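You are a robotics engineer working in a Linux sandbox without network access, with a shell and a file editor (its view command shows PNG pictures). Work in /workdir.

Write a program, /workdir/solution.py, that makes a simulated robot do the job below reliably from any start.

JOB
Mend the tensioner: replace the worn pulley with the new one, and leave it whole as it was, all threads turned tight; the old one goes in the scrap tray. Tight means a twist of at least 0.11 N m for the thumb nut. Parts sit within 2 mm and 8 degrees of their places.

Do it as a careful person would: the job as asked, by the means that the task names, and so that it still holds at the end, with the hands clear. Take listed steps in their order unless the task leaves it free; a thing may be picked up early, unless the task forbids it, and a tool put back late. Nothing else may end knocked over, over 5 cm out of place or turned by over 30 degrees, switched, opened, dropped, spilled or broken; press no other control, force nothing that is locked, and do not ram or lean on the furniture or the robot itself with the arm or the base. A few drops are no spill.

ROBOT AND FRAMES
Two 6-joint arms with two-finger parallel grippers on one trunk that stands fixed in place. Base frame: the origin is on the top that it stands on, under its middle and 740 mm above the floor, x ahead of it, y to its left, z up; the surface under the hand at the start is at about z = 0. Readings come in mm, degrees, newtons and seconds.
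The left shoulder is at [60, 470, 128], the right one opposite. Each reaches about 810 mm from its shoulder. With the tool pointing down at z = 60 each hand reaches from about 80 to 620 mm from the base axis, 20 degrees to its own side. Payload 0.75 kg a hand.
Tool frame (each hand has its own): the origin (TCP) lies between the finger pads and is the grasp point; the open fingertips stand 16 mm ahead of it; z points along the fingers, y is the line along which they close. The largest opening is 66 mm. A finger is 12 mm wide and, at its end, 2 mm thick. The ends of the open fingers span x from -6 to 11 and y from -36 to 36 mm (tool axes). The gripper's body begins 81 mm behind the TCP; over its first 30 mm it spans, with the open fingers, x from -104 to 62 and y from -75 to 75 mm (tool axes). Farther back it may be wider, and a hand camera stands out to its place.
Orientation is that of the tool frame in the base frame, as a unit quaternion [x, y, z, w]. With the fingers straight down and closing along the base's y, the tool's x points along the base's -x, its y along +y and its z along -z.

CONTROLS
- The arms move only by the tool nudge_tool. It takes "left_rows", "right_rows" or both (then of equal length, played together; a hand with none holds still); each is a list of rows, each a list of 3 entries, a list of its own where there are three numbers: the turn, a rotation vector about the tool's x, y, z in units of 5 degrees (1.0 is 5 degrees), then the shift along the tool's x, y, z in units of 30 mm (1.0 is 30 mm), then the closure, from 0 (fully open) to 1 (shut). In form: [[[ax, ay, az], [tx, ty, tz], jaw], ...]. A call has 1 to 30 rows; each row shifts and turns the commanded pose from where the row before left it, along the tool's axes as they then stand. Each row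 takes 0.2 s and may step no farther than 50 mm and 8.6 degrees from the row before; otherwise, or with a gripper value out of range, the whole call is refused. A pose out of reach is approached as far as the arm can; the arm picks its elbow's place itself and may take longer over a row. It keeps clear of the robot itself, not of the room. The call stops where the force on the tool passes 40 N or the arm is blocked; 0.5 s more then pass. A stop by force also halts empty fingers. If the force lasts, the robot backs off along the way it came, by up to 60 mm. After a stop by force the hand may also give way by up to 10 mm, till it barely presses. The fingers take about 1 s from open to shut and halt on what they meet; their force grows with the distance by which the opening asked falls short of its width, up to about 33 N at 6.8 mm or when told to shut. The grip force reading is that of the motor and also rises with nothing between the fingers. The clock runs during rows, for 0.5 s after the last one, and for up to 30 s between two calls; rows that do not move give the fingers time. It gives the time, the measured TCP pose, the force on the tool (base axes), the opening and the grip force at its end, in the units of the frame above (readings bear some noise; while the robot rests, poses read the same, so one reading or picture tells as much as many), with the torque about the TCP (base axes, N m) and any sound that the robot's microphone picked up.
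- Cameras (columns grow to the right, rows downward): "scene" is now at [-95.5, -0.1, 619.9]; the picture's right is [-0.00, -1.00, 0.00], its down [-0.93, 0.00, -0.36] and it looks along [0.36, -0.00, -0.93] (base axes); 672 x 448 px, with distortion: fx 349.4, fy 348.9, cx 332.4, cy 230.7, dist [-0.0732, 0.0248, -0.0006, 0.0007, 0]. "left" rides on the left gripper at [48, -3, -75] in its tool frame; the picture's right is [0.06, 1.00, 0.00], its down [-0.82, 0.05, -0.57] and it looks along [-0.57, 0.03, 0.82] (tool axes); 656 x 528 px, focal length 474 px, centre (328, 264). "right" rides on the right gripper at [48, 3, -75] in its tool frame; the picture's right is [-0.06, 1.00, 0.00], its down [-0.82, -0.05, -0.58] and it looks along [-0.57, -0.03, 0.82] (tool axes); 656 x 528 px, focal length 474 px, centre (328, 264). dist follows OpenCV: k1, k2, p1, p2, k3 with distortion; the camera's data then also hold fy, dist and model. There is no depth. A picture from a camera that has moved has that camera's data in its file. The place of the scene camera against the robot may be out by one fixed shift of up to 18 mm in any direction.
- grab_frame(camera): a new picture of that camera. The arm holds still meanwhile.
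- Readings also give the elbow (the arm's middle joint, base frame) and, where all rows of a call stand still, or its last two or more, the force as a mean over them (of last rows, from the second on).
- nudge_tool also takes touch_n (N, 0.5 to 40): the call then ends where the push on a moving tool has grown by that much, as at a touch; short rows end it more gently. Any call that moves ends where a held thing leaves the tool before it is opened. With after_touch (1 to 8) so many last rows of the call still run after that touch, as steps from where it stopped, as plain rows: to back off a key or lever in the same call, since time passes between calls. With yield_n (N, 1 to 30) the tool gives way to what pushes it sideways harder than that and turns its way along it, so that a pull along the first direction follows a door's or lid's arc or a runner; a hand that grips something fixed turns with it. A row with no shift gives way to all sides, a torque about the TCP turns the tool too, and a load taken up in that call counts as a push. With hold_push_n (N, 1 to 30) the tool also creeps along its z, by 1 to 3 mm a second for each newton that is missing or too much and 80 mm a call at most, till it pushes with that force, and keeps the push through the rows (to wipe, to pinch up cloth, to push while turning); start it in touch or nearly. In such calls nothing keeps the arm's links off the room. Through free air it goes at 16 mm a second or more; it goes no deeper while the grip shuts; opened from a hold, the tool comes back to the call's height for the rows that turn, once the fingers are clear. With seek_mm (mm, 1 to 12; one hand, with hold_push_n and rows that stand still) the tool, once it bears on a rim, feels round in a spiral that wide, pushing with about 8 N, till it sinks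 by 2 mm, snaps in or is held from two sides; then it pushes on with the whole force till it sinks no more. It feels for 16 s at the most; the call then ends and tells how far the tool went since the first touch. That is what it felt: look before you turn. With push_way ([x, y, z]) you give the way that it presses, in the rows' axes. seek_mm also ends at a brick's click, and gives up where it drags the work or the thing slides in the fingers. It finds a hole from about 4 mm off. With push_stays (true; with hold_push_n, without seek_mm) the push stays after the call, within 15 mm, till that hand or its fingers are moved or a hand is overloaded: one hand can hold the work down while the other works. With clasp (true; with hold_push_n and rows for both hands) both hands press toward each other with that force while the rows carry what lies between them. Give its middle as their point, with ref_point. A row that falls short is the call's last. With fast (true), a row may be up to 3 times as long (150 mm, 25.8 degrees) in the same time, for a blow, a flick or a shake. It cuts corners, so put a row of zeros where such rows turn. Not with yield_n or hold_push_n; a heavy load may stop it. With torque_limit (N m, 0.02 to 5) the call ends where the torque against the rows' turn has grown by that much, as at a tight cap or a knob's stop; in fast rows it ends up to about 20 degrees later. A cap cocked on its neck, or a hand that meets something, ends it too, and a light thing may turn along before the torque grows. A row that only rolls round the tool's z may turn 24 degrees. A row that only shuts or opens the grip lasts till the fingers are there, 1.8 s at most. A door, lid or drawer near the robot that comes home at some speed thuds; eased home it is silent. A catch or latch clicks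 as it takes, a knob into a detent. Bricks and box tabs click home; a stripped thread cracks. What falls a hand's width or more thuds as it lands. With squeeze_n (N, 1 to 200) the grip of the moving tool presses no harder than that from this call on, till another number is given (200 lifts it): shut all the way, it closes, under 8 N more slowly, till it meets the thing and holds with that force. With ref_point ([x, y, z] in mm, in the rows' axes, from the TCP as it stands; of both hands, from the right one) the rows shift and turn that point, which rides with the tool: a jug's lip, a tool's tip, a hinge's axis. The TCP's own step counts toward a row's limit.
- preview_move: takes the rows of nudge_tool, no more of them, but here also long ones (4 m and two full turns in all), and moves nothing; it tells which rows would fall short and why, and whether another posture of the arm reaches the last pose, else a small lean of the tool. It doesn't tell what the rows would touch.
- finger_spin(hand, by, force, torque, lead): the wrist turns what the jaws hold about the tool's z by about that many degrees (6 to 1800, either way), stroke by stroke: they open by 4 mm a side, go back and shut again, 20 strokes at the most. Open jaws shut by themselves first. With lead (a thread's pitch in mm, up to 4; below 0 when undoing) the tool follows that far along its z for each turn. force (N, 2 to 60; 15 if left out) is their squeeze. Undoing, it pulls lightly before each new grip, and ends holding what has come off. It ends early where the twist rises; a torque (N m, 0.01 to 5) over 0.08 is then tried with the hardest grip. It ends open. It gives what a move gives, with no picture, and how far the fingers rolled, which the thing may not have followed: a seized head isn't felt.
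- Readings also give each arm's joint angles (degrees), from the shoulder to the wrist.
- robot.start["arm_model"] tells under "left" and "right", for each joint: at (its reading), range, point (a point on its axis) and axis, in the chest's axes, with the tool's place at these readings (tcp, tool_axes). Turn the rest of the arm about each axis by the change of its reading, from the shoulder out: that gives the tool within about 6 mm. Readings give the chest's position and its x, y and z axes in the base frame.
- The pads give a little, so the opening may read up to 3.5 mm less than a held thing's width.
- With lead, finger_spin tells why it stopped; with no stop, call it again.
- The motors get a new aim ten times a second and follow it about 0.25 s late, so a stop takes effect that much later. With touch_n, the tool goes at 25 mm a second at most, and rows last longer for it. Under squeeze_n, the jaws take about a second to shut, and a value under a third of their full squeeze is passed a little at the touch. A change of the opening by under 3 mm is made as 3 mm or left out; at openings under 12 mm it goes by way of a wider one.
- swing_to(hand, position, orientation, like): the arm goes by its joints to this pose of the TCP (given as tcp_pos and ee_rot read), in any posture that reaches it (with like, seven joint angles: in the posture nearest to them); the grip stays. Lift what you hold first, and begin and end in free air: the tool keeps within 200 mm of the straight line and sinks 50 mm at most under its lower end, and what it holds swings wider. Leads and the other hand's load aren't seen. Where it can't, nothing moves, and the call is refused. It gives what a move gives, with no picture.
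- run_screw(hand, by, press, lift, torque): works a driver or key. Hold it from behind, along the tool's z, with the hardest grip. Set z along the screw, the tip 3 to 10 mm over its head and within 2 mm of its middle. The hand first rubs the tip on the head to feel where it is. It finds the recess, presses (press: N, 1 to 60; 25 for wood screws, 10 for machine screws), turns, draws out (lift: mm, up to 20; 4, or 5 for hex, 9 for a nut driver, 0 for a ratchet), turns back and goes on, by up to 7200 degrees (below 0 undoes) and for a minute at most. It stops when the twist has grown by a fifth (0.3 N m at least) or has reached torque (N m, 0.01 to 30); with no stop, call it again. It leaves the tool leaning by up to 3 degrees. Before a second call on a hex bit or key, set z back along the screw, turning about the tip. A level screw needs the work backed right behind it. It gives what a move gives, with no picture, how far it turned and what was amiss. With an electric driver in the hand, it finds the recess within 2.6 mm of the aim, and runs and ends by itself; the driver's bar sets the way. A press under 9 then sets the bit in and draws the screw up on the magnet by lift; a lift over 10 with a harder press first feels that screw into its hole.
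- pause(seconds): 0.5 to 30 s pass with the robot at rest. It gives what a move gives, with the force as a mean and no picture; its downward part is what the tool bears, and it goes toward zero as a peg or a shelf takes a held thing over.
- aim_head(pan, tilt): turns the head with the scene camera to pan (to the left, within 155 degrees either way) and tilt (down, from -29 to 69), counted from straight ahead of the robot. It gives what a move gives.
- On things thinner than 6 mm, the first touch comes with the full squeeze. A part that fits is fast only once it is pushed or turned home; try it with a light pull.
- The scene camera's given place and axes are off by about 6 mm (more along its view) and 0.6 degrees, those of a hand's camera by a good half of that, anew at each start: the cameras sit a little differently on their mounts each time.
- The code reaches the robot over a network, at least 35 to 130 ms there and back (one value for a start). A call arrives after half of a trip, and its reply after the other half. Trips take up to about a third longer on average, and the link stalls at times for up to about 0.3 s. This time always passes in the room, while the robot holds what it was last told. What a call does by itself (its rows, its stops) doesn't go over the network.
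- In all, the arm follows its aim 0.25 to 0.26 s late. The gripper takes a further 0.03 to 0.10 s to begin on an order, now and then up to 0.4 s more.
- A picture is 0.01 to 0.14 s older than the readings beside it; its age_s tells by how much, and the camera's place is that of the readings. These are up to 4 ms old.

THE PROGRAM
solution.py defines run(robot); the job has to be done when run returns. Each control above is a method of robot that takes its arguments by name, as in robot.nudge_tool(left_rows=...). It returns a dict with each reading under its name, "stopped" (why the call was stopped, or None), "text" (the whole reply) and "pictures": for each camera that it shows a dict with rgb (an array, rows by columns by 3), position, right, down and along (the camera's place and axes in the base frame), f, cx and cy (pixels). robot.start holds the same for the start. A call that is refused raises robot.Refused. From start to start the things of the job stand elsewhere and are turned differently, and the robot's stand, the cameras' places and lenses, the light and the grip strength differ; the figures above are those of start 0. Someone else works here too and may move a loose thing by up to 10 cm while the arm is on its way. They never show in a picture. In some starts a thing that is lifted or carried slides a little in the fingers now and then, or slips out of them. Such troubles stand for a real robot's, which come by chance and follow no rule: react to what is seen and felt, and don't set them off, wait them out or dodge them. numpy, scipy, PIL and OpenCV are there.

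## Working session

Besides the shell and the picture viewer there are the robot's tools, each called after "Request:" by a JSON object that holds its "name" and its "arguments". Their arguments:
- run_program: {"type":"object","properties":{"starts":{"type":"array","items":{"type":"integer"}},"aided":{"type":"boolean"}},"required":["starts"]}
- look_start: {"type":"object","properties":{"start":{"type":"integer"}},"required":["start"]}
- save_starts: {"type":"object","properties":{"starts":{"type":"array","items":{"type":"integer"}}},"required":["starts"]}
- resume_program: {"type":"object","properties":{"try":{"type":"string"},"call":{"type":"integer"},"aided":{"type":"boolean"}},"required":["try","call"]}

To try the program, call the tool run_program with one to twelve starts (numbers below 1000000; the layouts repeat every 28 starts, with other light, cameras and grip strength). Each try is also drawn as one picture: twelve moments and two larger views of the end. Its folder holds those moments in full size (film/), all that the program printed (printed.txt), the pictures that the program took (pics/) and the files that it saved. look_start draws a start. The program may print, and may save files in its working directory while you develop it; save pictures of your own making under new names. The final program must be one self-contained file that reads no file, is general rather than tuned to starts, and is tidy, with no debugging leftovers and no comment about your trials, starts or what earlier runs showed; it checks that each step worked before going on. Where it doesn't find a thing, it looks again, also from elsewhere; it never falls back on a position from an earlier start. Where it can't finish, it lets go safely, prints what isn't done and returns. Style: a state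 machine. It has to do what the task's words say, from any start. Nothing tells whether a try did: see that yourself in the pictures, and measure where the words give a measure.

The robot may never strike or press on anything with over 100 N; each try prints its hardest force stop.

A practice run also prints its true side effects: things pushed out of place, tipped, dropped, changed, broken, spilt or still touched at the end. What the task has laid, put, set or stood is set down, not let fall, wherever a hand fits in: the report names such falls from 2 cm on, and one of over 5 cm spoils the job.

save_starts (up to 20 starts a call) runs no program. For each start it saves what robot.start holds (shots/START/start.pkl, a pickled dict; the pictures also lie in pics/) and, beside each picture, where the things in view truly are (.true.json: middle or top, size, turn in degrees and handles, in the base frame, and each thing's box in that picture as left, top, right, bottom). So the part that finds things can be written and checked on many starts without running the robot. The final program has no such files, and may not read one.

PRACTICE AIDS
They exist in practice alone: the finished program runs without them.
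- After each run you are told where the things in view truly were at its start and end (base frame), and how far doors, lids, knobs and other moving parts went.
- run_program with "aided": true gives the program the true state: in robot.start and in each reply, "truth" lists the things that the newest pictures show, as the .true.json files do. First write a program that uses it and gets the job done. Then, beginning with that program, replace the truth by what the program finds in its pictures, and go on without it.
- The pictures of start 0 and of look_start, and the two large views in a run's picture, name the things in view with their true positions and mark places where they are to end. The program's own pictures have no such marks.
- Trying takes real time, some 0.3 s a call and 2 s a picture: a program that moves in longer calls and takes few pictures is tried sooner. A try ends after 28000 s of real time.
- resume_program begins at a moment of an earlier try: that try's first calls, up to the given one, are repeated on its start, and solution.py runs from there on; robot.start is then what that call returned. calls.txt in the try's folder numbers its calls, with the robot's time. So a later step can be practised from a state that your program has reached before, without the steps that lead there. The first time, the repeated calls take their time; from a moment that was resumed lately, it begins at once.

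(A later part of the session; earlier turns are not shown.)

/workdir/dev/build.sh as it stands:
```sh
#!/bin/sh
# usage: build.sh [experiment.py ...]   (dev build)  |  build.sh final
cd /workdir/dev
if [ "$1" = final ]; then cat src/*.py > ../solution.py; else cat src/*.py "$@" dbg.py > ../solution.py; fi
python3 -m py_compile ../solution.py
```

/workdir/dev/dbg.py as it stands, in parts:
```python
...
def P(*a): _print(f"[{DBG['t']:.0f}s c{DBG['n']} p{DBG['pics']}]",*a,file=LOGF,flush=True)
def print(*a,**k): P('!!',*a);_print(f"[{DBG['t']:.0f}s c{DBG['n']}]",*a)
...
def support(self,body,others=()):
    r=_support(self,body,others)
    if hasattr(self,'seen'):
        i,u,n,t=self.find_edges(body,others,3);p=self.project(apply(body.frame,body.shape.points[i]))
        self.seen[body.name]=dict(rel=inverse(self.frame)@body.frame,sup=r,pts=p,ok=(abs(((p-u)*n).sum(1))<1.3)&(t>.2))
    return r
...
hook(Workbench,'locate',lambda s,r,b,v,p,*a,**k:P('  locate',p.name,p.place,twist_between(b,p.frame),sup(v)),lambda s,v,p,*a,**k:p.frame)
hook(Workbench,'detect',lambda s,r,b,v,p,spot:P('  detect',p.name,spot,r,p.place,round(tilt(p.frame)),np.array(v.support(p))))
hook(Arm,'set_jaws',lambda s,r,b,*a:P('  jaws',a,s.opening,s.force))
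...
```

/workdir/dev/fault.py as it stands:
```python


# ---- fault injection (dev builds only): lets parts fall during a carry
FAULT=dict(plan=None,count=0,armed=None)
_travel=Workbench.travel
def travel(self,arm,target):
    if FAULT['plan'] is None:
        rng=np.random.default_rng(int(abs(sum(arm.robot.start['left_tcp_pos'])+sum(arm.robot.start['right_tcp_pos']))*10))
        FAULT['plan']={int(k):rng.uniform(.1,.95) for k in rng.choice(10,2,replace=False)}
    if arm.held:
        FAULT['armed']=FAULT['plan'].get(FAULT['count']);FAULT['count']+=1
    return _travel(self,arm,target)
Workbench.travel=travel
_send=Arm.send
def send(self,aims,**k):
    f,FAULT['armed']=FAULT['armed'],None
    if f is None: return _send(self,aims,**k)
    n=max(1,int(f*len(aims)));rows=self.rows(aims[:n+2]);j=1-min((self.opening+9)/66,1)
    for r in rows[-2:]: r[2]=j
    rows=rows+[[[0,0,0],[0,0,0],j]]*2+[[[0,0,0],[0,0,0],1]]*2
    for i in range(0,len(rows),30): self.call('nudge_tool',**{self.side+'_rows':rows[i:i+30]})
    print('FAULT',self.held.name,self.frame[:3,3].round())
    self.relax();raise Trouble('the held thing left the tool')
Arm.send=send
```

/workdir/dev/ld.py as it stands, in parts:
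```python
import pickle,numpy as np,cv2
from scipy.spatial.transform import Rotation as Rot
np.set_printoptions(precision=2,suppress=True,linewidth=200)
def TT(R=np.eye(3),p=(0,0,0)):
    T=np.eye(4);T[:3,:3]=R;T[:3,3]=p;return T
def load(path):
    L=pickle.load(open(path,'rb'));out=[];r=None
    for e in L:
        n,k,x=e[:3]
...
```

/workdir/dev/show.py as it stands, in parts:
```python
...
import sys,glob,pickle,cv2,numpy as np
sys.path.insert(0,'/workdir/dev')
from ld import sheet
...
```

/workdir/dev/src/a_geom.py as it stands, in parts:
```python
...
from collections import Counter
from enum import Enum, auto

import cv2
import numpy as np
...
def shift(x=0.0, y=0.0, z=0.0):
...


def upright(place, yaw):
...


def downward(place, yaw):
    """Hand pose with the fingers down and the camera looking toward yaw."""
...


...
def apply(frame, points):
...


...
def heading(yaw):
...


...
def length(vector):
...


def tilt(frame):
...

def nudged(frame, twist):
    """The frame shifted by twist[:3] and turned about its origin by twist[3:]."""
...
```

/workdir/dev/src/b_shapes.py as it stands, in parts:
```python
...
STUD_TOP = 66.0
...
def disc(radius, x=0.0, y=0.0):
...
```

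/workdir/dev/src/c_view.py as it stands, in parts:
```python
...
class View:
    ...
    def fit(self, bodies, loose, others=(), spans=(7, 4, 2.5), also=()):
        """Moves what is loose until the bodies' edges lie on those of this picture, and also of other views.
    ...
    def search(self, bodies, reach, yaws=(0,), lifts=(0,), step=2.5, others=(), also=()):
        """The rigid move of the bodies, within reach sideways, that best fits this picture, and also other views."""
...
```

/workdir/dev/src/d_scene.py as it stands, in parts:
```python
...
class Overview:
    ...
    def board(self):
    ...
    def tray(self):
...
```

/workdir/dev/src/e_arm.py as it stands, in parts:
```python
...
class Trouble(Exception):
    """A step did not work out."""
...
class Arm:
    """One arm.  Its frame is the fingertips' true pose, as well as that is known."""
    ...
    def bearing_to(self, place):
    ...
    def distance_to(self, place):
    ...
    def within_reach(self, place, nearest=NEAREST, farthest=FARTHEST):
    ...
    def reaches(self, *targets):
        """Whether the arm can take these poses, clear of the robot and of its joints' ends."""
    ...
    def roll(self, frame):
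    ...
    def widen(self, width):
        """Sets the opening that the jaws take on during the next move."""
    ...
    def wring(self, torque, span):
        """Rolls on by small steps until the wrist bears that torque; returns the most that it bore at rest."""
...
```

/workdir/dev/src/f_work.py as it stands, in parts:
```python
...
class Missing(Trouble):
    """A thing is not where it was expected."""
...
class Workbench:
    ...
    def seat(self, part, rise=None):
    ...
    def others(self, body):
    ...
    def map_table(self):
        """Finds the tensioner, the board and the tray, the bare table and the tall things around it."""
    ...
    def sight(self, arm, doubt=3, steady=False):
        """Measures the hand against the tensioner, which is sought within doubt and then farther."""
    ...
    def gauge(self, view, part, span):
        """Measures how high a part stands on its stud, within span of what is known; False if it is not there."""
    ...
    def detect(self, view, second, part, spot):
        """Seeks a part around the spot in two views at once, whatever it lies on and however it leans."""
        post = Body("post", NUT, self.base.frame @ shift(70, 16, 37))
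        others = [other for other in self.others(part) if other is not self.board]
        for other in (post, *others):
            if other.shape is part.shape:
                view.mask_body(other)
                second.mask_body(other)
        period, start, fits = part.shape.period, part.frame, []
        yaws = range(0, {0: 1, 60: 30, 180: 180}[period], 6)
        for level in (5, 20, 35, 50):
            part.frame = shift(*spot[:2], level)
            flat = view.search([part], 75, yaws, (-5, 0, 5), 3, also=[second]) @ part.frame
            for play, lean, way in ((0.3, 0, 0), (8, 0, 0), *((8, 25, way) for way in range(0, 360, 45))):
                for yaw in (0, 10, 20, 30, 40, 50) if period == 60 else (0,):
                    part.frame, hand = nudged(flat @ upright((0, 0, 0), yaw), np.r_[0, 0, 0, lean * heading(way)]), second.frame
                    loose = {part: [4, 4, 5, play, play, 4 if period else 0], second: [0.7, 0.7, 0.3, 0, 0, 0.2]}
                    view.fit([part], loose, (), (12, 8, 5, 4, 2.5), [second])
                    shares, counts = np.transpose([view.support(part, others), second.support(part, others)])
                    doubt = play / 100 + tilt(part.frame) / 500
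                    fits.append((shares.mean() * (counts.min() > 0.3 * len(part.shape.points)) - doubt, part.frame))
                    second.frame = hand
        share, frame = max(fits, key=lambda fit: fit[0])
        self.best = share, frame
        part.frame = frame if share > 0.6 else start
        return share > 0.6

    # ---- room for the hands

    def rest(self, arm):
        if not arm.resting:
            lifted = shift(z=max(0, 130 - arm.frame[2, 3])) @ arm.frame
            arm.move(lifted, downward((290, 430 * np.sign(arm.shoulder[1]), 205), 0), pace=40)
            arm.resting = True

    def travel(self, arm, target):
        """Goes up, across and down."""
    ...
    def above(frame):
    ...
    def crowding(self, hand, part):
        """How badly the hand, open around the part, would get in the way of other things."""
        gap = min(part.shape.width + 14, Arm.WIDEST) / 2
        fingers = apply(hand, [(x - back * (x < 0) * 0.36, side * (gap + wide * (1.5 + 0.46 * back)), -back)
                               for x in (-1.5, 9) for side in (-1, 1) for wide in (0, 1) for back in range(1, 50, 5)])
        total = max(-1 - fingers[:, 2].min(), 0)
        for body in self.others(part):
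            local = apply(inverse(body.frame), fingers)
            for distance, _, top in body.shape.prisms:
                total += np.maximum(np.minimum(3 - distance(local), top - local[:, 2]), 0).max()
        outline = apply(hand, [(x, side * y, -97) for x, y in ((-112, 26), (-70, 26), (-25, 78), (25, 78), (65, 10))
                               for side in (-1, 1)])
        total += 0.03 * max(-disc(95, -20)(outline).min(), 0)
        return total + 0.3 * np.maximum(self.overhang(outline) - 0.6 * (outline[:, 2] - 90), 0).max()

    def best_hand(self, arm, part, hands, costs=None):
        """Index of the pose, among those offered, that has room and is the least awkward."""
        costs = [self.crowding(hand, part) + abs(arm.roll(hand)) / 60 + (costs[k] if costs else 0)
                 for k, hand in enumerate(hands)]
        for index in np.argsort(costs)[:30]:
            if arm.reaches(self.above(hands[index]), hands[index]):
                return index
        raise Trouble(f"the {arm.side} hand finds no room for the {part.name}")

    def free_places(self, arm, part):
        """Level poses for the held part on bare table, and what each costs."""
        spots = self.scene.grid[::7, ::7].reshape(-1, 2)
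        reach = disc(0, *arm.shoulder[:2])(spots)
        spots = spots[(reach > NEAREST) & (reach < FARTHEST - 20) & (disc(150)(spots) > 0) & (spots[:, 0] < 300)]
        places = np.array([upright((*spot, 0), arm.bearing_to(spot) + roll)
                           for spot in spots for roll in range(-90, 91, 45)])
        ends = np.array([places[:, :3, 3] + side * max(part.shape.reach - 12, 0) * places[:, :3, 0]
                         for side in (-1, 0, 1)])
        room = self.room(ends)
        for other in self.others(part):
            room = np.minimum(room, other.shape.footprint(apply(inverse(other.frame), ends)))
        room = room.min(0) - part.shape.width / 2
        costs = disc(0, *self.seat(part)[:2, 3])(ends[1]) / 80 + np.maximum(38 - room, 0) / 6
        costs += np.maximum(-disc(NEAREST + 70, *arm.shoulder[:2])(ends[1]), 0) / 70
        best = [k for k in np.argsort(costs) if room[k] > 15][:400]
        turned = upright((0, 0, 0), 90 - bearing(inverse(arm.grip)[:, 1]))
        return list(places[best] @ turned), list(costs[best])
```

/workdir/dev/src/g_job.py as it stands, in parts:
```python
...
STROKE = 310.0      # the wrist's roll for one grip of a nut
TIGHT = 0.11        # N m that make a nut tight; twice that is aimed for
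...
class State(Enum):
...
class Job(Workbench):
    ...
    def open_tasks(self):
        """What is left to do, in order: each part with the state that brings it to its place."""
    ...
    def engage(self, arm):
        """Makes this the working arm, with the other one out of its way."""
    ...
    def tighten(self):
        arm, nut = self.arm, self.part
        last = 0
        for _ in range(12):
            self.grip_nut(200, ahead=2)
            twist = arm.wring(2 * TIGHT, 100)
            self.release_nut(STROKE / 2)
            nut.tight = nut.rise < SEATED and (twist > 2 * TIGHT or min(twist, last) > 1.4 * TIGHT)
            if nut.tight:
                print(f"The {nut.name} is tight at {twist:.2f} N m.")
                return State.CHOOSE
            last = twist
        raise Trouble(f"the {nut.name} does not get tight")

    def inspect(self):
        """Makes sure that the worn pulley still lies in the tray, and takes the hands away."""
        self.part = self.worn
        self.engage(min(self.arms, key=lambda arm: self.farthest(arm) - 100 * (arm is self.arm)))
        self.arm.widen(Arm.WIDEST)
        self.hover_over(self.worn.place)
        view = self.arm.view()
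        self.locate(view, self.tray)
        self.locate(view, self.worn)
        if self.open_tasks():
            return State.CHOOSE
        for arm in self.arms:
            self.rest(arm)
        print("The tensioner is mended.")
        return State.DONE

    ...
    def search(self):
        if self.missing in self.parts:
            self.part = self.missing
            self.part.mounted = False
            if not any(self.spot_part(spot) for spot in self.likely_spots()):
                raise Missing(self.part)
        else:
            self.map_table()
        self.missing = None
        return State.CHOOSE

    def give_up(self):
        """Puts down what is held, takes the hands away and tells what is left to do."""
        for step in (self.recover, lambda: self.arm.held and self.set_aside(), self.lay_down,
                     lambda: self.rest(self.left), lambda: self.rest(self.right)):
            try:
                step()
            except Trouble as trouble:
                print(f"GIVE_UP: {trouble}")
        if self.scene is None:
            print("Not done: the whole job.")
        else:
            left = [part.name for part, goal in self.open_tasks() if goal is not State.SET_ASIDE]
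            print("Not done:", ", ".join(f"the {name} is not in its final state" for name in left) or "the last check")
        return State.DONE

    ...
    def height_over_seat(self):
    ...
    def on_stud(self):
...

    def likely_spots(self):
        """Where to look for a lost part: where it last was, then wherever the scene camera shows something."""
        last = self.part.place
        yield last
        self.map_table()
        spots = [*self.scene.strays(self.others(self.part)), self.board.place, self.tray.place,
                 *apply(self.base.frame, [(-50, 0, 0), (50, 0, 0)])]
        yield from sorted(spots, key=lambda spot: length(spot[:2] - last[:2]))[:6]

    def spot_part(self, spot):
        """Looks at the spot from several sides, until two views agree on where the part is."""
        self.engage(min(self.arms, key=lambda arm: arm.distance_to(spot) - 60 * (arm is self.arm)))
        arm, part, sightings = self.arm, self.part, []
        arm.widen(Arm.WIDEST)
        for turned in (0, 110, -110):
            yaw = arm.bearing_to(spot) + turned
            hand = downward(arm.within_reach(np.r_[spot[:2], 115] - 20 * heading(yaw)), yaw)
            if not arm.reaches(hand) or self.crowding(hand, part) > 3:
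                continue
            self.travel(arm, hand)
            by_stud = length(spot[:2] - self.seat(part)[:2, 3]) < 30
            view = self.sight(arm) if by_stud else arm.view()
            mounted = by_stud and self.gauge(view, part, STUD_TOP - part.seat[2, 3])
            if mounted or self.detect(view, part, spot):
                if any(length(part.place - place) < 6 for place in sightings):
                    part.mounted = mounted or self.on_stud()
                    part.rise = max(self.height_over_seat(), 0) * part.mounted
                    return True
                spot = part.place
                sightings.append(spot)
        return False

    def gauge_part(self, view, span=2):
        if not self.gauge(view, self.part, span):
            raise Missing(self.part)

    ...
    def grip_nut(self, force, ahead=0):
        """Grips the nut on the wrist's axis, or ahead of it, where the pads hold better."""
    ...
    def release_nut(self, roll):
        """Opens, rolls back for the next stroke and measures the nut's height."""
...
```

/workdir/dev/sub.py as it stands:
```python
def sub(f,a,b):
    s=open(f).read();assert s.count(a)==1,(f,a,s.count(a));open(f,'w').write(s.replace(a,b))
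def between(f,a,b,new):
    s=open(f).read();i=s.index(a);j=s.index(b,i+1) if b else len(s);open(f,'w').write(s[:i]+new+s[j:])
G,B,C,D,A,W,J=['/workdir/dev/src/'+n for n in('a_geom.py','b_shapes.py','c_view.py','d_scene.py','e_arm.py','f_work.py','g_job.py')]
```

```bash
cd /workdir/dev; cat > /tmp/e.py <<'E'
import sys;sys.path.insert(0,'/workdir/dev')
from sub import *
between(W,'        period, start, fits = part.shape.period','    # ---- room for','''        period, start, hand, fits = part.shape.period, part.frame, second.frame, []
        yaws = range(0, 30 if period == 60 else period or 1, 6)
        leans = [(0.3, 0, 0), (8, 0, 0), *((8, 25, way) for way in range(0, 360, 45))]
        for level in (5, 20, 35, 50):
            part.frame = shift(*spot[:2], level)
            flat = view.search([part], 75, yaws, (-5, 0, 5), 3, also=[second]) @ part.frame
            for (play, lean, way), yaw in product(leans, range(0, 60, 10) if period == 60 else [0]):
                part.frame = nudged(flat @ upright((0, 0, 0), yaw), np.r_[0, 0, 0, lean * heading(way)])
                loose = {part: [4, 4, 5, play, play, 4 if period else 0], second: [0.7, 0.7, 0.3, 0, 0, 0.2]}
                view.fit([part], loose, (), (12, 8, 5, 4, 2.5), [second])
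                shares, counts = np.transpose([view.support(part, others), second.support(part, others)])
                doubt = play / 100 + tilt(part.frame) / 500
                fits.append((shares.mean() * (counts.min() > 0.3 * len(part.shape.points)) - doubt, part.frame))
                second.frame = hand
        share, frame = max(fits, key=lambda fit: fit[0])
        self.best = share, frame
        part.frame = frame if share > 0.6 else start
        return share > 0.6

''')
sub(W,'if other.shape is part.shape:','if other.shape.width == part.shape.width:')
sub(G,'from enum import Enum, auto\n','from enum import Enum, auto\nfrom itertools import product\n')
between(W,'        costs = [self.crowding(hand, part)','        raise Trouble(f"the {arm.side} hand finds no room','''        crowded = np.array([self.crowding(hand, part) for hand in hands])
        for index in np.argsort(crowded + [abs(arm.roll(hand)) / 60 for hand in hands] + costs)[:30]:
            if crowded[index] < 25 and arm.reaches(self.above(hands[index]), hands[index]):
                return index
''')
sub(W,'hands, costs=None):','hands, costs=0):')
sub(W,'return list(places[best] @ turned), list(costs[best])','return places[best] @ turned, costs[best]')
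between(J,'    def likely_spots','    def gauge_part','''    def likely_spots(self):
        """Where to look for a lost part: where it last was, then wherever the scene camera shows something."""
        last = self.part.place
        yield last
        self.map_table()
        strays = [spot for spot in self.scene.strays(self.others(self.part)) if self.overhang(spot[None]) < 45]
        spots = [*strays, self.board.place, self.tray.place, *apply(self.base.frame, [(-50, 0, 0), (50, 0, 0)])]
        yield from sorted(spots, key=lambda spot: length(spot[:2] - last[:2]))[:7]

    def spot_part(self, spot):
        """Looks at the spot from several sides; tells whether two views show the part."""
        self.engage(min(self.arms, key=lambda arm: arm.distance_to(spot) - 60 * (arm is self.arm)))
        arm, part, views = self.arm, self.part, []
        arm.widen(Arm.WIDEST)
        by_stud = length(spot[:2] - self.seat(part)[:2, 3]) < 30
        for turned in (0, 70, -70, -130, 130):
            yaw = arm.bearing_to(spot) + turned
            hand = downward(arm.within_reach(np.r_[spot[:2], 125] - 40 * heading(yaw)), yaw)
            if len(views) == 3 or self.crowding(hand, part) > 2 or not arm.reaches(hand):
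                continue
            self.travel(arm, hand)
            view = self.sight(arm) if by_stud else arm.view()
            for other in views:
                span = STUD_TOP - part.seat[2, 3]
                mounted = by_stud and self.gauge(other, part, span) and self.gauge(view, part, 1)
                if mounted or self.detect(view, other, part, spot):
                    part.mounted = mounted or self.on_stud()
                    part.rise = max(self.height_over_seat(), 0) * part.mounted
                    return True
            views.append(view)
        return False

''')
sub(J,'''                raise Missing(self.part)
        else:''','''                self.troubles[self.part] += 2
                raise Missing(self.part)
        else:''')
between(J,'            left = [part.name for part, goal','        return State.DONE','''            left = [f"{goal.name.lower()} the {part.name}"
                    for part, goal in self.open_tasks() if goal is not State.SET_ASIDE]
            print("Not done:", ", ".join(left) or "the last check")
''')
between(J,'''        last = 0
        for _ in range(12):''','''            nut.tight = nut.rise''','''        last = 0
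        for _ in range(8):
            snug = last > TIGHT
            self.grip_nut(200, ahead=2 * snug)
            twist = arm.wring(2 * TIGHT, 100) if snug else arm.wring(TIGHT, STROKE)
            self.release_nut(STROKE / 2)
''')
sub('/workdir/dev/dbg.py',"lambda s,r,b,v,p,spot:P('  detect',p.name,spot,r,p.place,round(tilt(p.frame)),np.array(v.support(p)))","lambda s,r,b,v,w,p,spot:P('  detect',p.name,spot,r,p.place,round(tilt(p.frame)),np.array(v.support(p)))")
E
python3 /tmp/e.py; (python3 evd.py 025 35 | head -3 > /tmp/o1 2>&1 &  python3 evd.py 025 38 | head -3 > /tmp/o2 2>&1; wait) 2>/dev/null; cat /tmp/o1 /tmp/o2; python3 show.py 025_start38 55,56 2 1 ; cp /tmp/a.png /tmp/b.png; python3 show.py 025_start35 53,54 2 1; python3 -c "
import cv2,numpy as np
cv2.imwrite('/tmp/a.png',cv2.resize(np.hstack([cv2.imread('/tmp/a.png'),cv2.imread('/tmp/b.png')]),None,fx=.7,fy=.7,interpolation=cv2.INTER_AREA))"
```

```text
35 50 worn pull [110.  64.] False 0.09 [ 67. 100.  15.] tilt 20 err [-36. -22. -40.] 13s
35 53 worn pull [99. 60.] False -0.00 [134.  34.  11.] tilt 0 err [ 31. -87. -43.] 15s
35 55 worn pull [ 96. 160.] True 0.64 [101. 122.  54.] tilt 23 err [ 0. -0. -0.] 13s
38 50 worn pull [ 116. -160.] False 0.52 [146. -98.  42.] tilt 52 err [ 2. -1.  1.] 14s
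38 53 worn pull [  95. -216.] False 0.09 [  44. -175.   12.] tilt 0 err [-98. -77. -28.] 15s
38 55 worn pull [154. -81.] False 0.23 [151. -98.  29.] tilt 0 err [  9.  -0. -11.] 13s
```

View /tmp/a.png

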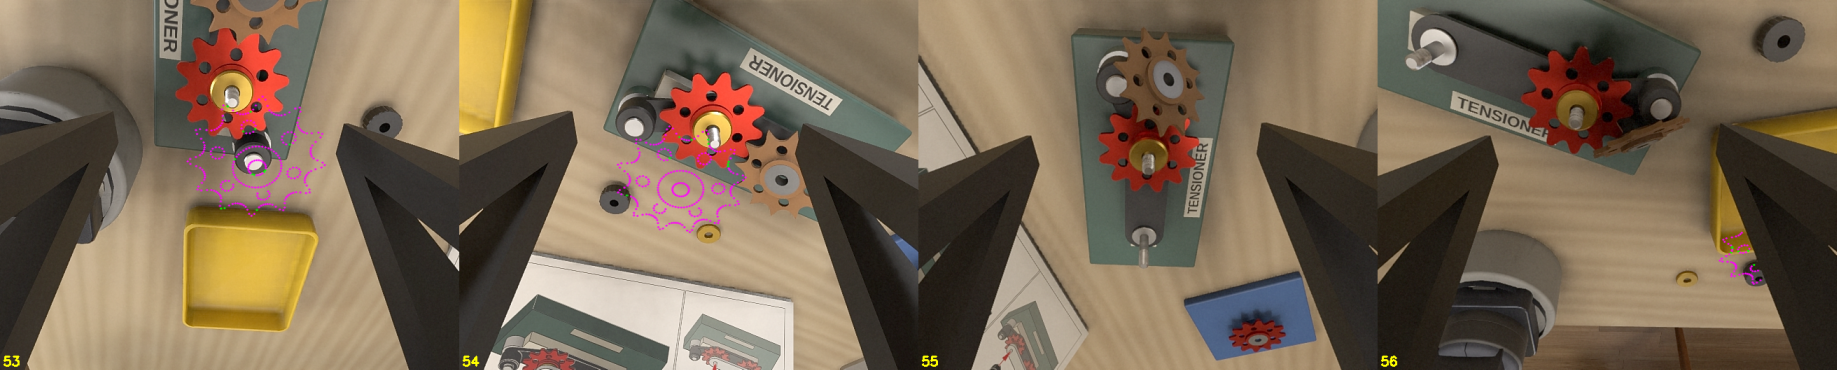

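```bash
cd /workdir/dev; python3 - <<'E'
from sub import *
sub(W,'''        self.best = share, frame
''','')
sub(W,'''        total += 0.03 * max(-disc(95, -20)(outline).min(), 0)
''','''        total += 0.03 * max(-disc(95, -20)(outline).min(), 0) + max(35 - outline[:, 2].min(), 0)
''')
sub(W,'doubt = play / 100 + tilt(part.frame) / 500','doubt = play / 100 + tilt(part.frame) / 1000')
sub(W,'''frame if share > 0.6 else start
        return share > 0.6''','''frame if share > 0.57 else start
        return share > 0.57''')
E
./build.sh && timeout 550 python3 mock.py 1 0.02 | tail -5; ./build.sh fault.py
```

```text
[1562s c1562] TIGHTEN: the first thumb nut does not get tight
[1707s c1707] TIGHTEN: the fingers slid off the first thumb nut
[1712s c1712] Not done: mount the first thumb nut, mount the second thumb nut
[1712s c1712] END
calls 1712 left to do [('first thumb nut', 'MOUNT'), ('second thumb nut', 'MOUNT')]
```

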